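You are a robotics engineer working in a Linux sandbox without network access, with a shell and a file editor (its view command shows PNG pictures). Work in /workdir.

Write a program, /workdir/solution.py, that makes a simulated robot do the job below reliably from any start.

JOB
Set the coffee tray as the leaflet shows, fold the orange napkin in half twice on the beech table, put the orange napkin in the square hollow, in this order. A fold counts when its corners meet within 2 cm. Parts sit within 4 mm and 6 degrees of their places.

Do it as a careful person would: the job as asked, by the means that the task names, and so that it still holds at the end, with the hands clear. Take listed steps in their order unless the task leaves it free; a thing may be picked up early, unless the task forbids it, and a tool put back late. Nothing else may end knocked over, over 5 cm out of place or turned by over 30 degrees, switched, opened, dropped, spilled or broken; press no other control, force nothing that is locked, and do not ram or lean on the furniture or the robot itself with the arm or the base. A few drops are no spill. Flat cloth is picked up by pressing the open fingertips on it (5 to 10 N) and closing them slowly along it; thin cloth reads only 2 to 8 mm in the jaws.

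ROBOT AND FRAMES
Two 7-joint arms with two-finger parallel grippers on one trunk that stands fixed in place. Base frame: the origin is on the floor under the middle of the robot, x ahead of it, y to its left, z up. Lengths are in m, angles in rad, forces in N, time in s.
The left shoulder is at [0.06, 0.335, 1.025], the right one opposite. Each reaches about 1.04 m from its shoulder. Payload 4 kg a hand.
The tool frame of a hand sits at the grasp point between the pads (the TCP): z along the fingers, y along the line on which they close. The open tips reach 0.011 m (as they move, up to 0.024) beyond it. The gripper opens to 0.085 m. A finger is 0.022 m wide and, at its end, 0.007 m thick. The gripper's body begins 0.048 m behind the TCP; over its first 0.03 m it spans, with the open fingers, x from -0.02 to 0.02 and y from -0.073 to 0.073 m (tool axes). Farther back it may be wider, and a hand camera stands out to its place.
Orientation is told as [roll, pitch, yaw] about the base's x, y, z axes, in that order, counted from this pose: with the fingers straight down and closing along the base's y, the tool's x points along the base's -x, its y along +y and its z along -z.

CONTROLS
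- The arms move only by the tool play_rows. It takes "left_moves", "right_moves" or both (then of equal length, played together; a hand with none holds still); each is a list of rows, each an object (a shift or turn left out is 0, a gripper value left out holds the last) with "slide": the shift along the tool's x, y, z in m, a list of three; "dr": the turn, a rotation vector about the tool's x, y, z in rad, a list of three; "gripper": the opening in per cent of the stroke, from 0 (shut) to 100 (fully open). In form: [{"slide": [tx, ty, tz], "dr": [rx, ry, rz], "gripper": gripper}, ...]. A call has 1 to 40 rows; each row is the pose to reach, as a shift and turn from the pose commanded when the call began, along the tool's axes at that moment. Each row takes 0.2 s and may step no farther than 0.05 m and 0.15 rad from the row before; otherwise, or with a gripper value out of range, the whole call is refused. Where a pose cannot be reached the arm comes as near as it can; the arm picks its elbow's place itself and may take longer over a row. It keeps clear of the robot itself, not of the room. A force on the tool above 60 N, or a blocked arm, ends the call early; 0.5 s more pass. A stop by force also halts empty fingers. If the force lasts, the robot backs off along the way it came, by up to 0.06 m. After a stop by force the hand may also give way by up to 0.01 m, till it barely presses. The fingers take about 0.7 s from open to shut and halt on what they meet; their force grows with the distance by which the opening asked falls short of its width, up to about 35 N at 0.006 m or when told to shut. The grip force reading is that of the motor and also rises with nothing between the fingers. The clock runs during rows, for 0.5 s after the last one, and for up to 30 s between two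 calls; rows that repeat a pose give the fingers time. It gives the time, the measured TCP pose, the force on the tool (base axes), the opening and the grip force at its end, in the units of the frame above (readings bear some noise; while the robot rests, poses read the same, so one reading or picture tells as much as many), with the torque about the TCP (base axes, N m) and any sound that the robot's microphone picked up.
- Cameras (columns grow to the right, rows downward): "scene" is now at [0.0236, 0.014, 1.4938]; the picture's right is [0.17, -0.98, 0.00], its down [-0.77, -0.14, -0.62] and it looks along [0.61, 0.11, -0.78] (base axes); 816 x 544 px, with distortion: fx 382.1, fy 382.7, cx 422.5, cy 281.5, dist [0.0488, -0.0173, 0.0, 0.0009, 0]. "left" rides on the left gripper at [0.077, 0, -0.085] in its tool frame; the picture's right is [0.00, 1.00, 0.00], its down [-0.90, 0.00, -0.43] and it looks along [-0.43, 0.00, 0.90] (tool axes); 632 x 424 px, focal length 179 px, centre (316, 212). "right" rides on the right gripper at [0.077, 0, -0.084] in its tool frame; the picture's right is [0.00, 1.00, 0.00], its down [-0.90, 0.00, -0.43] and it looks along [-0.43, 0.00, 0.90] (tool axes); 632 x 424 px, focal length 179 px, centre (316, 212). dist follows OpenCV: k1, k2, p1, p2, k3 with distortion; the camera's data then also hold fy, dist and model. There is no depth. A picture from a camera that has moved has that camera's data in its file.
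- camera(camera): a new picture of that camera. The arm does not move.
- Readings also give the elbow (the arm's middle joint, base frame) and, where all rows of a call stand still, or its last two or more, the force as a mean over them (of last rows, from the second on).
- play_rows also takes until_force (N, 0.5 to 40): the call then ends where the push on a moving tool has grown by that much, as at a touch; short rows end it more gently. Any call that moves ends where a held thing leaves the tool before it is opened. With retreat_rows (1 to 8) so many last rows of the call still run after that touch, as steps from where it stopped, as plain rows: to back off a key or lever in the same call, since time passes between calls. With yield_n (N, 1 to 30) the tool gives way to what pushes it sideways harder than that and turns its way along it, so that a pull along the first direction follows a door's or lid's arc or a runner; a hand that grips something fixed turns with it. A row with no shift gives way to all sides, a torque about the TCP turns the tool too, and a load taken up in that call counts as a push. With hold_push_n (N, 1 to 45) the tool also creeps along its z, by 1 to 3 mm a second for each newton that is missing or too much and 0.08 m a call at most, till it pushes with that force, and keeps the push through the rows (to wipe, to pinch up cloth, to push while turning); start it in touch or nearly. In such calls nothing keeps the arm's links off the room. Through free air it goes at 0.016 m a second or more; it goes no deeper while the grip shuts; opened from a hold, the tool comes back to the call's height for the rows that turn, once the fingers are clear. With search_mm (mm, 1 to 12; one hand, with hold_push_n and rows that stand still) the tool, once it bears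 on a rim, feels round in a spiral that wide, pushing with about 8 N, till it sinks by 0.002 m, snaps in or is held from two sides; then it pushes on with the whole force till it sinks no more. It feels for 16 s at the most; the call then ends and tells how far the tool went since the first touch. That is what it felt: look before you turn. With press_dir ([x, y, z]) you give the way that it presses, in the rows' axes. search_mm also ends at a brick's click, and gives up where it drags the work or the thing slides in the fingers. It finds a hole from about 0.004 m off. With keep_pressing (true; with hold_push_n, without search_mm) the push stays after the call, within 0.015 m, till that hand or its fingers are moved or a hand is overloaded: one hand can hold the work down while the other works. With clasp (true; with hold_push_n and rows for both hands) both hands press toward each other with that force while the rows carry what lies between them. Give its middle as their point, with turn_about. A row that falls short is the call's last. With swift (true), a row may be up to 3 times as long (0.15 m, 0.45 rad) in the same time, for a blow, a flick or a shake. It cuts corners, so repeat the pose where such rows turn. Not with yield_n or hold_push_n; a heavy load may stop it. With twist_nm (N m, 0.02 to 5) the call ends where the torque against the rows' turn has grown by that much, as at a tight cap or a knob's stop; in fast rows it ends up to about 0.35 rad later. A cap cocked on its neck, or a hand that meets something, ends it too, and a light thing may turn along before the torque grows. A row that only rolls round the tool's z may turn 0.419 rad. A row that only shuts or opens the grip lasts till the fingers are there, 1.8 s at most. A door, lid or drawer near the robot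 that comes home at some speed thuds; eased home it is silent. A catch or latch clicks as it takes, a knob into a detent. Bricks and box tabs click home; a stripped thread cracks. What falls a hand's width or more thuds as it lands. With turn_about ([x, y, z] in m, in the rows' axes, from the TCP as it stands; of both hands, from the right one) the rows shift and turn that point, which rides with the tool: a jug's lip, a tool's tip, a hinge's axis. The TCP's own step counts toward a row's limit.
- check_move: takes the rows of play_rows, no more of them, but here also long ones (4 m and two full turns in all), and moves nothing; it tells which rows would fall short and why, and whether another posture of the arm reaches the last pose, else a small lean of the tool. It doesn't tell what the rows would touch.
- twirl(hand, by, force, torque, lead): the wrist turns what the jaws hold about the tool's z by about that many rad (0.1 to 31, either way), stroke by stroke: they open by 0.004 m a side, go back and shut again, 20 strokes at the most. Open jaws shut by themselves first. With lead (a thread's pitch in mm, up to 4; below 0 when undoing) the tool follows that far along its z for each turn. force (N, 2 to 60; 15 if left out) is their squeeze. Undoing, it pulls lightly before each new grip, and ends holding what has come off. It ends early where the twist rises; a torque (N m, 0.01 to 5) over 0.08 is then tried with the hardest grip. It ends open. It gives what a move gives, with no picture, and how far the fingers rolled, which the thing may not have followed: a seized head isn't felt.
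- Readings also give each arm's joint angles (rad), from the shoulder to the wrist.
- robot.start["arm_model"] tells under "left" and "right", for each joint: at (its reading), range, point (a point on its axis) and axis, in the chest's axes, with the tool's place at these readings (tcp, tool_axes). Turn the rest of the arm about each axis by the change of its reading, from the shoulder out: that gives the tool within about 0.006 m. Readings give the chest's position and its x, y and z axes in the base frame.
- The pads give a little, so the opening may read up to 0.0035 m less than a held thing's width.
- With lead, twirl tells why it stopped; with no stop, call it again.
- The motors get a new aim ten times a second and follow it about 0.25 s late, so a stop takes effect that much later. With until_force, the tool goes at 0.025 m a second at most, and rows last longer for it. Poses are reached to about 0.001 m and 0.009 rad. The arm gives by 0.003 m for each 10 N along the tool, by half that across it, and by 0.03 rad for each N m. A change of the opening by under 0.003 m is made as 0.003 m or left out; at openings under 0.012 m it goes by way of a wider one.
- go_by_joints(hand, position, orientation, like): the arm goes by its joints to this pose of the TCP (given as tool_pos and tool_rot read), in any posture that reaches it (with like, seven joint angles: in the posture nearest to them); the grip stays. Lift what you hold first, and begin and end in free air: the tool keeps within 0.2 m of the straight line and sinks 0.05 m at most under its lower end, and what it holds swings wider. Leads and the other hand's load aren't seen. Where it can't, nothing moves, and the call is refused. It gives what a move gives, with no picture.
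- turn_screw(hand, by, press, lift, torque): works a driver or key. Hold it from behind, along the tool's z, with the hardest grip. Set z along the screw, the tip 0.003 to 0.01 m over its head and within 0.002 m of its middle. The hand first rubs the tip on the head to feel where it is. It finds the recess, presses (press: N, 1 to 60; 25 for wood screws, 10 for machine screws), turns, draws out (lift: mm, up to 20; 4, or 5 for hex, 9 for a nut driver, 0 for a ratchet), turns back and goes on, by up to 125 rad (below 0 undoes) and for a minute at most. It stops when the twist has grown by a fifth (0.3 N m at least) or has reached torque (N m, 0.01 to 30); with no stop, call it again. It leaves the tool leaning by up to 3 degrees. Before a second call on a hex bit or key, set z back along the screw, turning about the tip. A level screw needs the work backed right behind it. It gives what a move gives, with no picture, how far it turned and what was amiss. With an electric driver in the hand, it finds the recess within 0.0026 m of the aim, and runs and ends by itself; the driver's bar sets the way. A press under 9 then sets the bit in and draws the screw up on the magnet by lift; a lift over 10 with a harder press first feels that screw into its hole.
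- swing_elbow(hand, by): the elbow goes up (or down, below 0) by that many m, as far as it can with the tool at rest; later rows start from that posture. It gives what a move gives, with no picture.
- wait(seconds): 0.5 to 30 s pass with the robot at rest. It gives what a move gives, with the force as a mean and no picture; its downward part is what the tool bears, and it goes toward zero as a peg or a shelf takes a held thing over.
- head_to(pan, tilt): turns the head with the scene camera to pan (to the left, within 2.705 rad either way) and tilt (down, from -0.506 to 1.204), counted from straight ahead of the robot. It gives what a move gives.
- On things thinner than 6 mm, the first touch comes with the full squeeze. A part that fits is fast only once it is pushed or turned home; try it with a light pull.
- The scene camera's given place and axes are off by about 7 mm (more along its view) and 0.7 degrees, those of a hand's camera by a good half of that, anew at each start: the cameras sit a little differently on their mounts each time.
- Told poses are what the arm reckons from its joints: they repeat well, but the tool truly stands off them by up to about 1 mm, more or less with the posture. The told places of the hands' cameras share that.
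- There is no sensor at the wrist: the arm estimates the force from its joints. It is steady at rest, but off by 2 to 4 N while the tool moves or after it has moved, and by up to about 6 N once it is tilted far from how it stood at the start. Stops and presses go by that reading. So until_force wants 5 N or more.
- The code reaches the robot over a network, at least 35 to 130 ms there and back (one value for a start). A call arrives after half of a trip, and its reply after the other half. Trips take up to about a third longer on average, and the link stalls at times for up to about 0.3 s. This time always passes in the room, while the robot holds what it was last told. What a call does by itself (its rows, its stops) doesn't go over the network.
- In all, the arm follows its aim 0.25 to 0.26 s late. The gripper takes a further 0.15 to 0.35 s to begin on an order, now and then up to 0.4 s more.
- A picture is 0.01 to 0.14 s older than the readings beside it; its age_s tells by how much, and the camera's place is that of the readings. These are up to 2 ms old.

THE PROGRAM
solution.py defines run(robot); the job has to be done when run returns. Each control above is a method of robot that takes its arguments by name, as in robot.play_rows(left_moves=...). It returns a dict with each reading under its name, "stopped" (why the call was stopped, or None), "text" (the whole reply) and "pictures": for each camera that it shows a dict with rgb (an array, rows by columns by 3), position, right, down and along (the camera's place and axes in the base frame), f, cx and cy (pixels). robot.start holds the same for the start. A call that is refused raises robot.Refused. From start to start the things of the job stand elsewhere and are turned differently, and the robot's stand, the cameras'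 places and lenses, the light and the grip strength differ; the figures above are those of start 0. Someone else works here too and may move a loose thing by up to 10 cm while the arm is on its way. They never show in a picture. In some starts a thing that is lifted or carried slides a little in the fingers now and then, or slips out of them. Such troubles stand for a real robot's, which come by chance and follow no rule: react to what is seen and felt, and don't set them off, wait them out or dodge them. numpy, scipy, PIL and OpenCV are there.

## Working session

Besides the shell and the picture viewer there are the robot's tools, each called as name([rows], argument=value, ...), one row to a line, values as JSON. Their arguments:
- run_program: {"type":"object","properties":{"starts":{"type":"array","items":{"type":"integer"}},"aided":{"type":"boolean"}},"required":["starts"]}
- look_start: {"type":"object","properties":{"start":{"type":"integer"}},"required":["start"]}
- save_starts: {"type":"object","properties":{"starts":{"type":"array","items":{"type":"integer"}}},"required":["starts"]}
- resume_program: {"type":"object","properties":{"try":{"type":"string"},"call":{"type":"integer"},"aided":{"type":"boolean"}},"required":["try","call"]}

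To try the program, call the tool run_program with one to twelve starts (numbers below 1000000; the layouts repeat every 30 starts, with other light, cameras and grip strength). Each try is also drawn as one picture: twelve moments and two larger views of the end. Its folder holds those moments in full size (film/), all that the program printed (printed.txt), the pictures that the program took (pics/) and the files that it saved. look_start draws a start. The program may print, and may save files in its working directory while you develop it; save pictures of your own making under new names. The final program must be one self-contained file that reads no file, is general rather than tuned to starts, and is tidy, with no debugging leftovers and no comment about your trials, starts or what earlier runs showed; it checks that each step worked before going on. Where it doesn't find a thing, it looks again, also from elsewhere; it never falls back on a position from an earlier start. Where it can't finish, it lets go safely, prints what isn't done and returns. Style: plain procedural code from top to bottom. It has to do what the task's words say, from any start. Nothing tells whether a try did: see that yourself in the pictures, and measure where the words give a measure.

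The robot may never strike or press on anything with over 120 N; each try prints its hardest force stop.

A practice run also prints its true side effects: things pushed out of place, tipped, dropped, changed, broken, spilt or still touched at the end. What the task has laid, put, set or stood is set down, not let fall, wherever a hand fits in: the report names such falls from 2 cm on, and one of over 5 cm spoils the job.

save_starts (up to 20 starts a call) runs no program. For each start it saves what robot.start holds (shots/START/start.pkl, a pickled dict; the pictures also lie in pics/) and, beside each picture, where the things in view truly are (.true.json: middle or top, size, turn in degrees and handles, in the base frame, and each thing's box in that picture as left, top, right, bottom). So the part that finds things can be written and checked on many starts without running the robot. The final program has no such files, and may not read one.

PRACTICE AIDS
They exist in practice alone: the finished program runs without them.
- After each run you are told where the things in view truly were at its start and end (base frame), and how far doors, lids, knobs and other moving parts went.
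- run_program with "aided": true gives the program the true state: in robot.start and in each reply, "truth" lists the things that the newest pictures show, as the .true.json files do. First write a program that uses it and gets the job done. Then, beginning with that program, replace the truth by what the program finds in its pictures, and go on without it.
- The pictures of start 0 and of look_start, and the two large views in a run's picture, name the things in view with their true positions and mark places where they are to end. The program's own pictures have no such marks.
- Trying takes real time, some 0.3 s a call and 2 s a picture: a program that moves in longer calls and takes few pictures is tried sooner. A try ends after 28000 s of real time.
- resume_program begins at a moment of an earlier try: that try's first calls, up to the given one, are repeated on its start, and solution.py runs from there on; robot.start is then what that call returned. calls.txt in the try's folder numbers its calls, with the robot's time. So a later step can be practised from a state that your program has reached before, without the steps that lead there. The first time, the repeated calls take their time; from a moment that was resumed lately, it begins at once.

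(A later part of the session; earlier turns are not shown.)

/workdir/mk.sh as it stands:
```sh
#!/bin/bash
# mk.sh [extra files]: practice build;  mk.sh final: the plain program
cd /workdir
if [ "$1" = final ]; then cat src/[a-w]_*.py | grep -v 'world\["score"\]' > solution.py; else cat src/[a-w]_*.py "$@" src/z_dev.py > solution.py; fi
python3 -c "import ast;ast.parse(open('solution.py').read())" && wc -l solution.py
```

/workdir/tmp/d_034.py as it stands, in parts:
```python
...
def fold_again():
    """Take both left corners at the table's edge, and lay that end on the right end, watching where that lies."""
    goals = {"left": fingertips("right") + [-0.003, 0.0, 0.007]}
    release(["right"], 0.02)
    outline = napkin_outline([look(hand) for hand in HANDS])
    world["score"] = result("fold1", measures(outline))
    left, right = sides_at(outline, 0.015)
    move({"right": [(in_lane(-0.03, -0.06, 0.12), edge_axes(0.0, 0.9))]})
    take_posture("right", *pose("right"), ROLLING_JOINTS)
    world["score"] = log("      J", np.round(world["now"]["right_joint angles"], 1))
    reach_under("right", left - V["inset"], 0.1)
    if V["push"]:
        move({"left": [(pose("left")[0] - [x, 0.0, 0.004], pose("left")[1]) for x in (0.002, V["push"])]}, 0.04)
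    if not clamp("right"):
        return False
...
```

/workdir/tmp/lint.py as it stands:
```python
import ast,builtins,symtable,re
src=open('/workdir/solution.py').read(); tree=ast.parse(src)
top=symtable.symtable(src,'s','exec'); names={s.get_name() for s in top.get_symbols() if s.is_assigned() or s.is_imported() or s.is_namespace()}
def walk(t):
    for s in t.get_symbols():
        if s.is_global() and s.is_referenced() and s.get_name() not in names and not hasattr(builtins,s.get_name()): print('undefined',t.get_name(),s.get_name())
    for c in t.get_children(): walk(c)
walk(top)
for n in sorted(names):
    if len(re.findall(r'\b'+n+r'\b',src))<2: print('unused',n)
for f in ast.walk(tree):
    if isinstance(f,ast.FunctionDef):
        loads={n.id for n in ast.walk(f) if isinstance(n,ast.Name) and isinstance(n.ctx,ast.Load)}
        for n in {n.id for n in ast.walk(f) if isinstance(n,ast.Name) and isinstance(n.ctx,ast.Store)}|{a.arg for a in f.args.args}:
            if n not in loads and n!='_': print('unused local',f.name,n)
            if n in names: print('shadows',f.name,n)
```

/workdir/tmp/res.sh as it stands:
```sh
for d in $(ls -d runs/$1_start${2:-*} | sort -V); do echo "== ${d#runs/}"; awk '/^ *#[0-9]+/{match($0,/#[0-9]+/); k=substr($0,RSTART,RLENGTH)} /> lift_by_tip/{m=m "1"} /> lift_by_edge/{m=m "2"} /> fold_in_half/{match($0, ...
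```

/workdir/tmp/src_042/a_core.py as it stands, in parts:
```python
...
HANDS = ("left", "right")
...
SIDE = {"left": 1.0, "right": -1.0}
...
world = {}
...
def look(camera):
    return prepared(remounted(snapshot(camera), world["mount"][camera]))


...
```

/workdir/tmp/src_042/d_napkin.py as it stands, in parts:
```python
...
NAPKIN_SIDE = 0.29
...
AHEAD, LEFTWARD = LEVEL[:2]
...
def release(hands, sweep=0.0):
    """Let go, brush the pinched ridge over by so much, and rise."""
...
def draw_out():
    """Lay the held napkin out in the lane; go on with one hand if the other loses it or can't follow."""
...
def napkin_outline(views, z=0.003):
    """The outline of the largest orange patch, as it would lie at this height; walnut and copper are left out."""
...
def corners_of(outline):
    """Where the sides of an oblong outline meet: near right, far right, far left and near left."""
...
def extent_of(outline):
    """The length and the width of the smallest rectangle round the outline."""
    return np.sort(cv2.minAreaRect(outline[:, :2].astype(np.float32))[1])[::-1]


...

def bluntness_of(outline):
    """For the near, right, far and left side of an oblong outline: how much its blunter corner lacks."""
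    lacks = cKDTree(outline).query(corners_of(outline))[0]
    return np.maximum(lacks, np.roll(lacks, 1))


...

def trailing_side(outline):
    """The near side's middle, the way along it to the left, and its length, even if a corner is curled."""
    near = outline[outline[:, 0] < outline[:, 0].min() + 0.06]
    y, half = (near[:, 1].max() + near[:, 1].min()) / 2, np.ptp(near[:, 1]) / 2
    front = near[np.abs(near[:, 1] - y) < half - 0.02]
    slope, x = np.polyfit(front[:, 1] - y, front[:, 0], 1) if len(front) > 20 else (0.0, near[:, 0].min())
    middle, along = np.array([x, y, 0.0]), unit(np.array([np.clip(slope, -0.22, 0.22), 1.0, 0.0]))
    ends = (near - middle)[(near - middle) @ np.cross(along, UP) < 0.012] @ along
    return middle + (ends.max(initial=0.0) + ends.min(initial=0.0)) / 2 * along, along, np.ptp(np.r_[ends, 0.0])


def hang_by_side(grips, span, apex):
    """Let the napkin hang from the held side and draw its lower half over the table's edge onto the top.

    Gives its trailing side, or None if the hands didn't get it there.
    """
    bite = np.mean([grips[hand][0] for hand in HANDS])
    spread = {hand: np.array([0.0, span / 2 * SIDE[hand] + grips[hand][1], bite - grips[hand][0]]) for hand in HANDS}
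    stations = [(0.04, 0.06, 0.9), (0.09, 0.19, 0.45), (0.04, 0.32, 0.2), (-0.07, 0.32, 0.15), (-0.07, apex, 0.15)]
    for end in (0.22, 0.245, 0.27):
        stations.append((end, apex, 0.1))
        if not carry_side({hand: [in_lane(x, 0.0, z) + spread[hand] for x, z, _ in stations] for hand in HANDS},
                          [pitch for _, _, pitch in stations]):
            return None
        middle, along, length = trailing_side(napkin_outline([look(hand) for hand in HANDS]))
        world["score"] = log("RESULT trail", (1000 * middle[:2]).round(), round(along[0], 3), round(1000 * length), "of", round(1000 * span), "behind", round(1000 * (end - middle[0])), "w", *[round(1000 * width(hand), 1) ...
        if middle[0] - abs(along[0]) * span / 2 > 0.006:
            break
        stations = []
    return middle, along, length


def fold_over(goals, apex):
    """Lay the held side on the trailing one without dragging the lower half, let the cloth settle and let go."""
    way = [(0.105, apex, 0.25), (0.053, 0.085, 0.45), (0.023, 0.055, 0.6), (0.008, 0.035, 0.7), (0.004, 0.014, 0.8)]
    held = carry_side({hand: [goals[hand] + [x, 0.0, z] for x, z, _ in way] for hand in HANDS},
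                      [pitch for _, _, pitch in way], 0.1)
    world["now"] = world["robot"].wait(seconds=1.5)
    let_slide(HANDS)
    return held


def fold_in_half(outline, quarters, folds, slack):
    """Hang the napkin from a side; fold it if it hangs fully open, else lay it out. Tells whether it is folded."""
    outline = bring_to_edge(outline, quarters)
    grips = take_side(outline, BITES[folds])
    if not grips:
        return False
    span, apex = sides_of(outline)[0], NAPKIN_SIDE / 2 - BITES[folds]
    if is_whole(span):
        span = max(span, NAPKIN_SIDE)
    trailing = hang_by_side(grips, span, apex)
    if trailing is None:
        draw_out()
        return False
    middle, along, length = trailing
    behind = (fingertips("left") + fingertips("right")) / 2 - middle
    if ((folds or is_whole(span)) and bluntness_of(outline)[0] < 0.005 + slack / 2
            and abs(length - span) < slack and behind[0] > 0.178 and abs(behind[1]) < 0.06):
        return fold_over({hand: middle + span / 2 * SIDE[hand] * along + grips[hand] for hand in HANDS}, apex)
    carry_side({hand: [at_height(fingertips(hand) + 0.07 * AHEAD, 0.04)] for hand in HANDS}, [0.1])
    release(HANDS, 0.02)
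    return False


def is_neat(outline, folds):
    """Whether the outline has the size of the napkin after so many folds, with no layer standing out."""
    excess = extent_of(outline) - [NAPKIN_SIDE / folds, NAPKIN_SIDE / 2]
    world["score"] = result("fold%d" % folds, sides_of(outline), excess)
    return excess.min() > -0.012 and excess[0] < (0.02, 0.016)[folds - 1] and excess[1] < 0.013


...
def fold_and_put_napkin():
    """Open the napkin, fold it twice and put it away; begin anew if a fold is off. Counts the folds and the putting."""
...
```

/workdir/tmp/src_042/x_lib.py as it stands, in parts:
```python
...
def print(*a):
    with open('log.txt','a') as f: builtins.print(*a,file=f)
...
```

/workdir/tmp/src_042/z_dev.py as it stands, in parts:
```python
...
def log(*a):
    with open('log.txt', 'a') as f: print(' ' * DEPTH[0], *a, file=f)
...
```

```bash
cd /workdir && grep -n -B3 -A10 "pickle.load" src/x9.py | cut -c1-200 | head -40; python3 - <<'E'
import re
p='/workdir/src/d_napkin.py'; s=open(p).read()
def rep(a,b):
    global s
    assert s.count(a)==1,(a,s.count(a)); s=s.replace(a,b)
rep('''def bluntness_of(outline):
    """For the near, right, far and left side of an oblong outline: how much its blunter corner lacks."""
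    lacks = cKDTree(outline).query(corners_of(outline))[0]
    return np.maximum(lacks, np.roll(lacks, 1))
''','''def lacks_of(outline):
    """How much an oblong outline lacks at each of its corners."""
    return cKDTree(outline).query(corners_of(outline))[0]


def bluntness_of(outline):
    """For the near, right, far and left side of an oblong outline: how much its blunter corner lacks."""
    return np.maximum(lacks_of(outline), np.roll(lacks_of(outline), 1))
''')
rep('''    Gives its trailing side, or None if the hands didn't get it there.
''','''    Gives its outline, or None if the hands didn't get it there.
''')
rep('''        middle, along, length = trailing_side(napkin_outline([look(hand) for hand in HANDS]))
''','''        outline = napkin_outline([look(hand) for hand in HANDS])
        middle, along, _ = trailing_side(outline)
''')
rep('round(1000 * length), "of"','round(1000 * _), (1000 * lacks_of(outline)[[0, 3]]).round(), "of"')
rep('''        stations = []
    return middle, along, length
''','''        stations = []
    return outline


def tuck_of(flat, hanging):
    """1 or -1 if the left or the right trailing corner is tucked in, so that hanging doesn't open it; else 0."""
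    right, left = np.minimum(lacks_of(flat)[[1, 2]], lacks_of(hanging)[[0, 3]]) > 0.01
    return int(left) - int(right)


def toward_tuck(folds):
    """How far the held side is laid off the trailing one, so that the other corners come near a tucked one."""
    if folds:
        return -0.003 * world["tuck"] * (AHEAD + LEFTWARD)
    return 0.005 * (abs(world["tuck"]) * AHEAD - world["tuck"] * LEFTWARD)
''')
rep('''    trailing = hang_by_side(grips, span, apex)
    if trailing is None:
        draw_out()
        return False
    middle, along, length = trailing
''','''    hanging = hang_by_side(grips, span, apex)
    if hanging is None:
        draw_out()
        return False
    if not folds:
        world["tuck"] = tuck_of(outline, hanging)
        world["score"] = log("RESULT tuck", world["tuck"], (1000 * lacks_of(outline)).round())
    middle, along, length = trailing_side(hanging)
''')
rep('''        return fold_over({hand: middle + span / 2 * SIDE[hand] * along + grips[hand] for hand in HANDS}, apex)
''','''        goal = middle + toward_tuck(folds)
        return fold_over({hand: goal + span / 2 * SIDE[hand] * along + grips[hand] for hand in HANDS}, apex)
''')
rep('''    release(HANDS, 0.02)
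    return False
''','''    release(HANDS, 0.02)
    # The held and the trailing side have changed places.
    world["tuck"] = -world["tuck"]
    return False
''')
rep('''    excess = extent_of(outline) - [NAPKIN_SIDE / folds, NAPKIN_SIDE / 2]
''','''    excess = extent_of(outline) - [NAPKIN_SIDE / folds, NAPKIN_SIDE / 2] - toward_tuck(0)[0]
''')
open(p,'w').write(s)
E
grep -n "tuck" src/*.py | cut -c1-140
```

```text
15-    ws = []
16-    with open(f'/workdir/runs/{name}/worlds.pkl', 'rb') as fh:
17-        while True:
18:            try: ws.append(pickle.load(fh))
19-            except EOFError: break
20-    world.clear(); world.update(([w for w in ws if w[0] <= int(call) + 1] or ws[:1])[-1][2]); world.update(robot=robot, now=robot.start)
21-    exec(open('/workdir/tmp/joblib.py').read(), globals())
22-    exec(code, globals())
src/d_napkin.py:510:def tuck_of(flat, hanging):
src/d_napkin.py:511:    """1 or -1 if the left or the right trailing corner is tucked in, so that hanging doesn't open it; else 0."""
src/d_napkin.py:516:def toward_tuck(folds):
src/d_napkin.py:517:    """How far the held side is laid off the trailing one, so that the other corners come near a tucked one."""
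src/d_napkin.py:519:        return -0.003 * world["tuck"] * (AHEAD + LEFTWARD)
src/d_napkin.py:520:    return 0.005 * (abs(world["tuck"]) * AHEAD - world["tuck"] * LEFTWARD)
src/d_napkin.py:547:        world["tuck"] = tuck_of(outline, hanging)
src/d_napkin.py:548:        world["score"] = log("RESULT tuck", world["tuck"], (1000 * lacks_of(outline)).round())
src/d_napkin.py:553:        goal = middle + toward_tuck(folds)
src/d_napkin.py:558:    world["tuck"] = -world["tuck"]
src/d_napkin.py:564:    excess = extent_of(outline) - [NAPKIN_SIDE / folds, NAPKIN_SIDE / 2] - toward_tuck(0)[0]
```

```bash
cd /workdir && python3 - <<'E'
p='/workdir/src/d_napkin.py'; s=open(p).read()
def rep(a,b):
    global s
    assert s.count(a)==1,(a,s.count(a)); s=s.replace(a,b)
rep(' - toward_tuck(0)[0]\n',' - TUCK_SHIFTS[0] * abs(world["tuck"])\n')
rep('''    if folds:
        return -0.003 * world["tuck"] * (AHEAD + LEFTWARD)
    return 0.005 * (abs(world["tuck"]) * AHEAD - world["tuck"] * LEFTWARD)
''','''    tuck = world["tuck"]
    return TUCK_SHIFTS[folds] * np.array([-tuck if folds else abs(tuck), -tuck, 0.0])
''')
rep('''def trailing_side(outline):''','''# How far the layers are laid toward a tucked corner in the first and in the second fold.
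TUCK_SHIFTS = [0.005, 0.003]


def trailing_side(outline):''')
open(p,'w').write(s)
E
cat > src/x13.py <<'E'


# resume harness, cloth only
def do_job(done):
    ws = []
    with open('/workdir/runs/041_start40/worlds.pkl', 'rb') as fh:
        while True:
            try: ws.append(pickle.load(fh))
            except EOFError: break
    world.update([w for w in ws if w[0] <= 179][-1][2])
    print(fold_and_put_napkin())
def late(): return time.time() - T0 > 1500 and not world.get("near end")
E
./mk.sh src/x11.py src/x13.py; cat tmp/replay.py | head -30; sed -n '176,180p' runs/041_start40/calls.txt
```

```text
1993 solution.py
# replay a recorded try through solution.py and compare the calls
import sys,pickle,numpy as np,cv2,importlib.util,time
sp=importlib.util.spec_from_file_location('s','/workdir/solution.py'); S=importlib.util.module_from_spec(sp); sp.loader.exec_module(S)
rec=[]
with open(f'/workdir/runs/{sys.argv[1]}/rec.pkl','rb') as fh:
    while True:
        try: rec.append(pickle.load(fh))
        except EOFError: break
def dec(o): return {**o,'pictures':{c:{**p,'rgb':cv2.imdecode(p['rgb'],1)} for c,p in o['pictures'].items()}}
class Off(BaseException): pass
class R:
    class Refused(Exception): pass
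    start=dec(rec[0][2]); k=0
    def __getattr__(s,n):
        def call(**kw):
            if R.k+1>=len(rec): raise Off('end of record')
            m,kw0,o=rec[R.k+1]
            if n=='go_by_joints' and m!=n: raise R.Refused()
            R.k+=1
            if kw.get('seconds')==1.5 and kw0.get('seconds')==0.5: R.k+=3; return dec(rec[R.k-1][2])
            if m!=n or set(kw)!=set(kw0): raise Off(f'{R.k}: {n} {list(kw)} vs {m} {list(kw0)}')
            for h in ('left_moves','right_moves'):
                if h in kw:
                    d=np.abs(np.subtract(kw[h][-1].get('slide',0),kw0[h][-1].get('slide',0))).max()
                    if d>1e-4 or len(kw[h])!=len(kw0[h]): print(R.k,h,len(kw[h]),len(kw0[h]),'%.1f'%(1000*d),end='; ')
            return dec(o)
        return call
t=time.time()
try: S.run(R())
except Off as e: print('OFF',e)
176 343.9 s play_rows
177 345.0 s play_rows
178 347.0 s play_rows
179 353.1 s play_rows
180 354.2 s wait
```

```bash
cd /workdir && ./mk.sh final && python3 tmp/replay.py 041_start20 | tail -5; awk 'length>120' solution.py; ./mk.sh src/x11.py src/x13.py
```

```text
1881 solution.py
95 right_moves 10 10 0.3; 96 right_moves 2 2 0.3; 97 right_moves 1 1 0.3; 98 right_moves 15 15 0.3; 134 right_moves 7 7 0.8; 135 right_moves 2 2 0.8; 136 right_moves 1 1 0.8; 137 right_moves 6 6 0.8; 251 right_moves 7 7 0.3; 252 right_moves 2 2 0.3; 253 right_moves 1 1 0.3; 254 right_moves 6 6 0.3; 290 right_moves 7 7 0.4; 291 right_moves 2 2 0.4; 292 right_moves 1 1 0.4; 293 right_moves 6 6 0.4; Done: setting the coffee tray
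Done: folding the napkin twice
Done: putting the napkin in the square hollow
513 513 18
1993 solution.py
```

resume_program(try="041_start40", call=179, aided=true)

```text
start 40: the program ran to its end; ended at 620 s after 111 calls; force stops 0; side effects: none; picture: runs/044_start40/film.png
truly, at the start (base frame, m): copper cup holder middle [0.615, 0.469, 0.763], turned -152.0 degrees; porcelain cup middle [0.631, 0.561, 0.765], turned -89.0 degrees; copper dome middle [0.743, 0.478, 0.763], turned -89.0 degrees; teal tumbler middle [0.751, 0.562, 0.781], turned -89.0 degrees; brass sweet dish middle [0.764, 0.644, 0.761], turned -89.0 degrees; pink sweet middle [0.614, 0.64, 0.752], turned -89.0 degrees; brass dish lid middle [0.689, 0.642, 0.76], turned -89.0 degrees; orange napkin middle [0.628, 0.19, 0.758], its own corners [[0.615, 0.19, 0.741], [0.704, 0.242, 0.741], [0.627, 0.129, 0.76], [0.492, 0.184, 0.741]], 21% lying open; beech table top [0.88, 0.23, 0.74], turned -90.0 degrees; square hollow top [0.632, -0.07, 0.748], turned -90.0 degrees; blue cup tray middle [0.691, 0.557, 0.747], turned -89.0 degrees
truly, at the end (base frame, m): copper cup holder middle [0.615, 0.469, 0.763], turned -152.0 degrees; porcelain cup middle [0.631, 0.561, 0.765], turned -89.0 degrees; copper dome middle [0.743, 0.478, 0.763], turned -89.0 degrees; teal tumbler middle [0.751, 0.562, 0.781], turned -89.0 degrees; brass sweet dish middle [0.764, 0.644, 0.761], turned -89.0 degrees; pink sweet middle [0.614, 0.64, 0.752], turned -89.0 degrees; brass dish lid middle [0.689, 0.642, 0.76], turned -89.0 degrees; orange napkin middle [0.633, -0.068, 0.751], its own corners [[0.565, -0.143, 0.749], [0.571, -0.13, 0.749], [0.564, -0.138, 0.761], [0.565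, -0.129, 0.762]], 27% lying open; beech table top [0.88, 0.23, 0.74], turned -90.0 degrees; square hollow top [0.632, -0.07, 0.748], turned -90.0 degrees; tomato mill crank middle [0.38, -0.697, 0.937], turned to 0.0 degrees (shut 0.0, open 360.0); blue cup tray middle [0.691, 0.557, 0.747], turned -89.0 degrees
truly, parts that move: tomato mill crank turns from 0 (shut) to 360 (open) degrees: 0 at the start, 0 to 0 on the way, 0 at the end
3
Not in its place on the tray: the holder
Not in its place on the tray: the cup
Not in its place on the tray: the dome
Not in its place on the tray: the tumbler
Not in its place on the tray: the dish
Not in its place on the tray: the sweet
Not in its place on the tray: the lid
Not done: setting the coffee tray
Not done: folding the napkin twice
Not done: putting the napkin in the square hollow
real 1858 clock 620.2
```

```bash
cd /workdir; sh tmp/res.sh 044; grep "TRUE napkin" runs/044_start40/log.txt | cut -c1-150; grep -m3 "^ *#" runs/044_start40/log.txt | cut -c1-60; python3 tmp/strip.py 044 5 40
```

```text
== 044_start40
#23 q0 trail [10.  4.] 0.043 297 [13.  3.] of 294 behind 210 w 1.3 1.3
#28 trail [37.  4.] 0.032 296 [13.  4.] of 294 behind 208 w 1.3 1.3
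#28 tuck -1 [ 3. 14.  3.  2.]
#38 fold1 [30,150,1] [15,6,5] [-15,-6,4] [20,-282,7] max 294 top 15 [305,146,303,147] [11,1]
#74 q1ss trail [20. -2.] -0.044 144 [10.  4.] of 148 behind 200 w 2.3 1.6
#85 fold2 [25,-73,10] [0,11,3] [-12,-13,-1] [14,10,-8] max 18 top 13 [152,151,153,150] [3,2]
#109 put,outside -15
#109 fold2 [85,-371,21] [1,9,1] [-6,-13,0] [7,8,-12] max 19 top 22 [146,147,147,142] [-3,-3]
       TRUE napkin [[-14, -152, -1], [268, -135, 1], [281, 145, 1], [-10, 141, 5]] 0.98 top 0.010 {}
       TRUE napkin [[-17, -152, 0], [264, -134, 1], [278, 145, 1], [-14, 142, 2]] 0.99 top 0.008 {}
       TRUE napkin [[-18, -151, 4], [264, -134, 1], [278, 145, 1], [-14, 142, 2]] 0.99 top 0.008 {}
     TRUE napkin [[216, -154, 139], [15, -131, 9], [11, 151, 1], [221, 140, 143]] 0.76 top 0.143 {}
     TRUE napkin [[241, -154, 138], [42, -132, 9], [35, 149, 1], [245, 140, 144]] 0.75 top 0.144 {}
      TRUE napkin [[47, -138, 25], [49, -131, 9], [30, 150, 1], [57, 154, 25]] 0.51 top 0.025 {}
       TRUE napkin [[41, -136, 27], [49, -131, 7], [30, 150, 1], [56, 153, 29]] 0.51 top 0.029 {}
       TRUE napkin [[34, -138, 12], [49, -132, 8], [30, 150, 1], [45, 156, 6]] 0.51 top 0.015 {}
      TRUE napkin [[215, -115, 17], [223, -103, 9], [32, -48, 1], [36, -34, 4]] 0.38 top 0.035 {}
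      TRUE napkin [[219, -118, 15], [227, -105, 8], [20, -50, 1], [23, -34, 6]] 0.42 top 0.043 {}
      TRUE napkin [[243, -114, 13], [245, -99, 7], [27, -78, 1], [25, -63, 5]] 0.43 top 0.031 {}
      TRUE napkin [[244, -114, 12], [246, -98, 7], [22, -79, 1], [20, -62, 4]] 0.44 top 0.030 {}
       TRUE napkin [[249, -95, 9], [245, -79, 5], [-15, -77, -2], [-19, -62, 4]] 0.48 top 0.022 {}
       TRUE napkin [[249, -95, 9], [245, -79, 6], [-17, -76, -2], [-20, -62, 4]] 0.48 top 0.022 {}
       TRUE napkin [[249, -95, 9], [245, -79, 6], [-16, -75, 6], [-21, -60, 7]] 0.48 top 0.021 {}
     TRUE napkin [[24, -76, 1], [38, -63, 2], [217, -82, 133], [216, -67, 138]] 0.35 top 0.142 {}
      TRUE napkin [[27, -76, 1], [40, -63, 2], [41, -74, 26], [38, -59, 29]] 0.26 top 0.034 {}
       TRUE napkin [[27, -76, 1], [39, -63, 2], [35, -72, 27], [35, -59, 31]] 0.26 top 0.031 {}
       TRUE napkin [[27, -76, 1], [39, -63, 2], [25, -73, 10], [25, -62, 13]] 0.26 top 0.013 {}
       TRUE napkin [[-14, -74, -2], [-2, -60, 1], [-17, -70, 7], [-17, -60, 11]] 0.26 top 0.013 {}
       TRUE napkin [[-20, -74, -1], [-8, -61, 1], [-23, -71, 6], [-23, -61, 11]] 0.26 top 0.011 {}
       TRUE napkin [[-20, -74, 6], [-9, -60, 4], [-24, -71, 8], [-24, -61, 9]] 0.26 top 0.013 {}
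     TRUE napkin [[96, -74, 177], [104, -61, 169], [96, -71, 180], [96, -61, 180]] 0.07 top 0.181 {}
     TRUE napkin [[96, -374, 35], [103, -360, 26], [95, -371, 38], [95, -360, 38]] 0.25 top 0.040 {}
      TRUE napkin [[94, -372, 35], [101, -359, 25], [93, -368, 39], [95, -358, 39]] 0.26 top 0.039 {}
      TRUE napkin [[86, -376, 9], [92, -363, 9], [85, -371, 21], [86, -362, 22]] 0.27 top 0.022 {}
 #1 t354/966  L3 [150.4, 192.9, 216.4] R(h-1.57 t0.35) F[-1,
 #3 cam left
 #5 cam right
```

View /workdir/tmp/a.jpg

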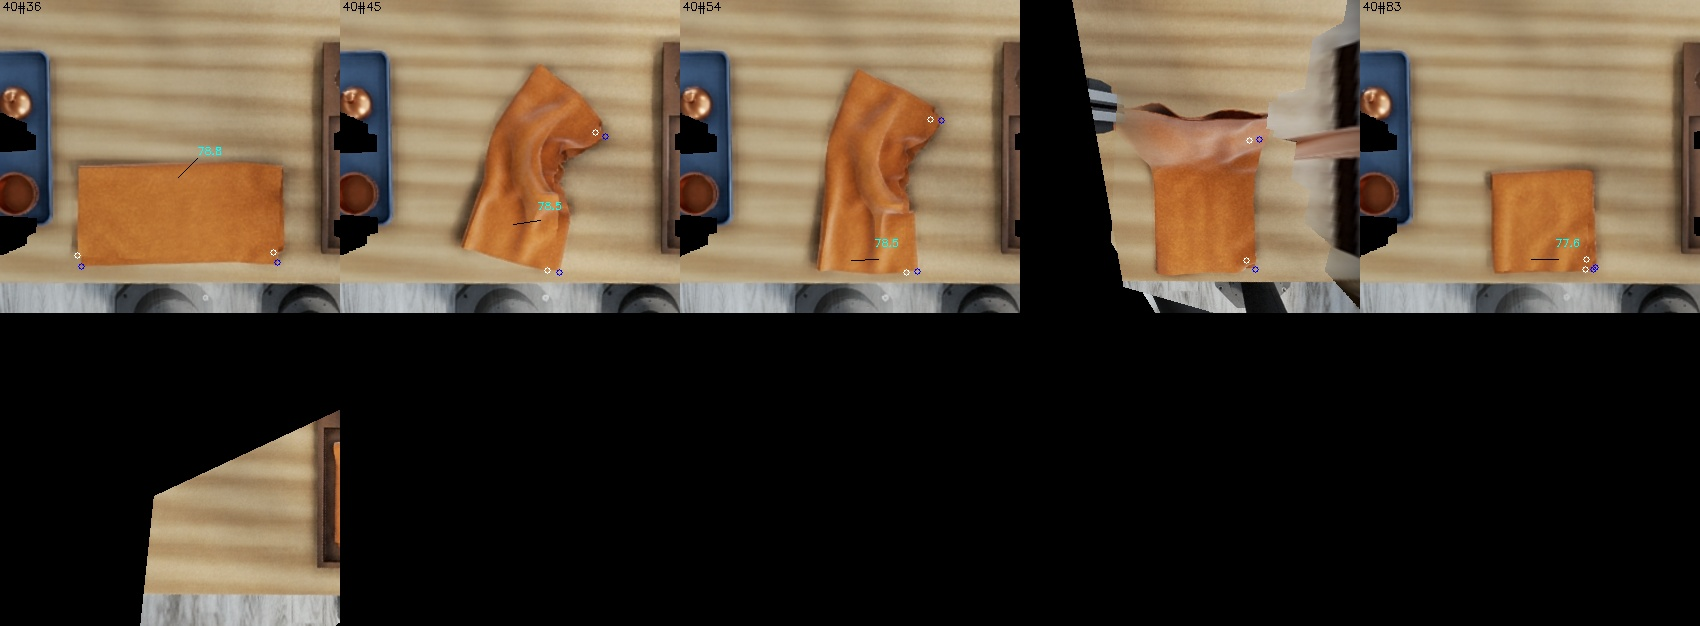

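```bash
cd /workdir && cat > tmp/t100.py <<'E'
import re,glob,numpy as np,itertools
E=[]
for f in sum([glob.glob(f'runs/{n}_*/log.txt') for n in ('038','039','041')],[]):
    for l in open(f):
        if 'RESULT fold2' in l and 'max' in l:
            a=[np.array(eval(x)) for x in re.findall(r'\[[-0-9, ]*\]',l)[:4]]
            c=np.array([0*a[0],a[1],a[3]+a[2],a[3]],float)
            if int(re.search(r'max (\d+)',l)[1])<18: E.append(c)
E=np.array(E); print(len(E),E.mean(0).round(1).tolist(),E.std(0).round(1).tolist())
def worst(e1,e2,tuck,ear):
    C=E.copy(); b,t,ot,ob=(0,1,2,3) if tuck>0 else (3,2,1,0)
    C[:,b,:2]+=ear; C[:,t,:2]+=e1; C[:,ot,:2]+=[e2,e1+e2]; C[:,ob,:2]+=[e1+e2,e2]
    return np.linalg.norm(C[:,:,None]-C[:,None],axis=-1).max((1,2))
for e1,e2 in [(0,0)]+list(itertools.product((3,4,5,6,7),(0,2,3,4,5))):
    print(e1,e2,*['ear%d %.2f'%(ear,np.mean([worst(e1,e2,t,ear)<20 for t in(1,-1)])) for ear in (0,12,15)])
E
python3 tmp/t100.py; ./mk.sh final; diff tmp/final_042.py solution.py
```

```text
56 [[0.0, 0.0, 0.0], [1.1, 0.9, 1.7], [-0.4, -0.4, -2.4], [-0.9, 1.3, -1.3]] [[0.0, 0.0, 0.0], [2.0, 3.3, 1.6], [3.8, 3.7, 3.0], [5.5, 4.7, 2.7]]
0 0 ear0 1.00 ear12 0.51 ear15 0.12
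3 0 ear0 0.96 ear12 0.75 ear15 0.33
3 2 ear0 0.96 ear12 0.89 ear15 0.58
3 3 ear0 0.96 ear12 0.93 ear15 0.65
3 4 ear0 0.96 ear12 0.96 ear15 0.71
3 5 ear0 0.96 ear12 0.96 ear15 0.74
4 0 ear0 0.96 ear12 0.80 ear15 0.39
4 2 ear0 0.96 ear12 0.90 ear15 0.65
4 3 ear0 0.96 ear12 0.96 ear15 0.78
4 4 ear0 0.96 ear12 0.96 ear15 0.82
4 5 ear0 0.94 ear12 0.96 ear15 0.86
5 0 ear0 0.96 ear12 0.85 ear15 0.45
5 2 ear0 0.96 ear12 0.94 ear15 0.67
5 3 ear0 0.96 ear12 0.96 ear15 0.83
5 4 ear0 0.94 ear12 0.96 ear15 0.87
5 5 ear0 0.92 ear12 0.96 ear15 0.92
6 0 ear0 0.96 ear12 0.87 ear15 0.49
6 2 ear0 0.96 ear12 0.94 ear15 0.76
6 3 ear0 0.94 ear12 0.96 ear15 0.87
6 4 ear0 0.93 ear12 0.96 ear15 0.93
6 5 ear0 0.89 ear12 0.96 ear15 0.94
7 0 ear0 0.96 ear12 0.92 ear15 0.54
7 2 ear0 0.94 ear12 0.95 ear15 0.82
7 3 ear0 0.93 ear12 0.96 ear15 0.92
7 4 ear0 0.91 ear12 0.96 ear15 0.93
7 5 ear0 0.87 ear12 0.96 ear15 0.95
1881 solution.py
1483a1484,1488
> def lacks_of(outline):
>     """How much an oblong outline lacks at each of its corners."""
>     return cKDTree(outline).query(corners_of(outline))[0]
> 
> 
1486,1487c1491
<     lacks = cKDTree(outline).query(corners_of(outline))[0]
<     return np.maximum(lacks, np.roll(lacks, 1))
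---
>     return np.maximum(lacks_of(outline), np.roll(lacks_of(outline), 1))
1684a1689,1692
> # How far the layers are laid toward a tucked corner in the first and in the second fold.
> TUCK_SHIFTS = [0.005, 0.003]
> 
> 
1699c1707
<     Gives its trailing side, or None if the hands didn't get it there.
---
>     Gives its outline, or None if the hands didn't get it there.
1709c1717,1718
<         middle, along, length = trailing_side(napkin_outline([look(hand) for hand in HANDS]))
---
>         outline = napkin_outline([look(hand) for hand in HANDS])
>         middle, along, _ = trailing_side(outline)
1713c1722,1734
<     return middle, along, length
---
>     return outline
> 
> 
> def tuck_of(flat, hanging):
>     """1 or -1 if the left or the right trailing corner is tucked in, so that hanging doesn't open it; else 0."""
>     right, left = np.minimum(lacks_of(flat)[[1, 2]], lacks_of(hanging)[[0, 3]]) > 0.01
>     return int(left) - int(right)
> 
> 
> def toward_tuck(folds):
>     """How far the held side is laid off the trailing one, so that the other corners come near a tucked one."""
>     tuck = world["tuck"]
>     return TUCK_SHIFTS[folds] * np.array([-tuck if folds else abs(tuck), -tuck, 0.0])
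1735,1736c1756,1757
<     trailing = hang_by_side(grips, span, apex)
<     if trailing is None:
---
>     hanging = hang_by_side(grips, span, apex)
>     if hanging is None:
1739c1760,1762
<     middle, along, length = trailing
---
>     if not folds:
>         world["tuck"] = tuck_of(outline, hanging)
>     middle, along, length = trailing_side(hanging)
1743c1766,1767
<         return fold_over({hand: middle + span / 2 * SIDE[hand] * along + grips[hand] for hand in HANDS}, apex)
---
>         goal = middle + toward_tuck(folds)
>         return fold_over({hand: goal + span / 2 * SIDE[hand] * along + grips[hand] for hand in HANDS}, apex)
1745a1770,1771
>     # The held and the trailing side have changed places.
>     world["tuck"] = -world["tuck"]
1751c1777
<     excess = extent_of(outline) - [NAPKIN_SIDE / folds, NAPKIN_SIDE / 2]
---
>     excess = extent_of(outline) - [NAPKIN_SIDE / folds, NAPKIN_SIDE / 2] - TUCK_SHIFTS[0] * abs(world["tuck"])
```

```bash
cd /workdir && python3 - <<'E'
p='/workdir/src/d_napkin.py'; s=open(p).read()
def rep(a,b):
    global s
    assert s.count(a)==1,(a,s.count(a)); s=s.replace(a,b)
rep('''# How far the layers are laid toward a tucked corner in the first and in the second fold.
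TUCK_SHIFTS = [0.005, 0.003]''','''# How far each fold lays its upper half toward a tucked corner, along either side.
TUCK_SHIFT = 0.0045''')
rep('TUCK_SHIFTS[folds]','TUCK_SHIFT'); rep('TUCK_SHIFTS[0]','TUCK_SHIFT')
open(p,'w').write(s)
E
./mk.sh final && python3 tmp/replay.py 041_start20 | tail -3; awk 'length>120' solution.py; python3 tmp/lint.py | grep -v shadows; cp solution.py tmp/final_045.py; mkdir -p tmp/src_045; cp src/[a-w]_*.py tmp/src_045/
```

```text
1881 solution.py
Done: folding the napkin twice
Done: putting the napkin in the square hollow
513 513 20
```

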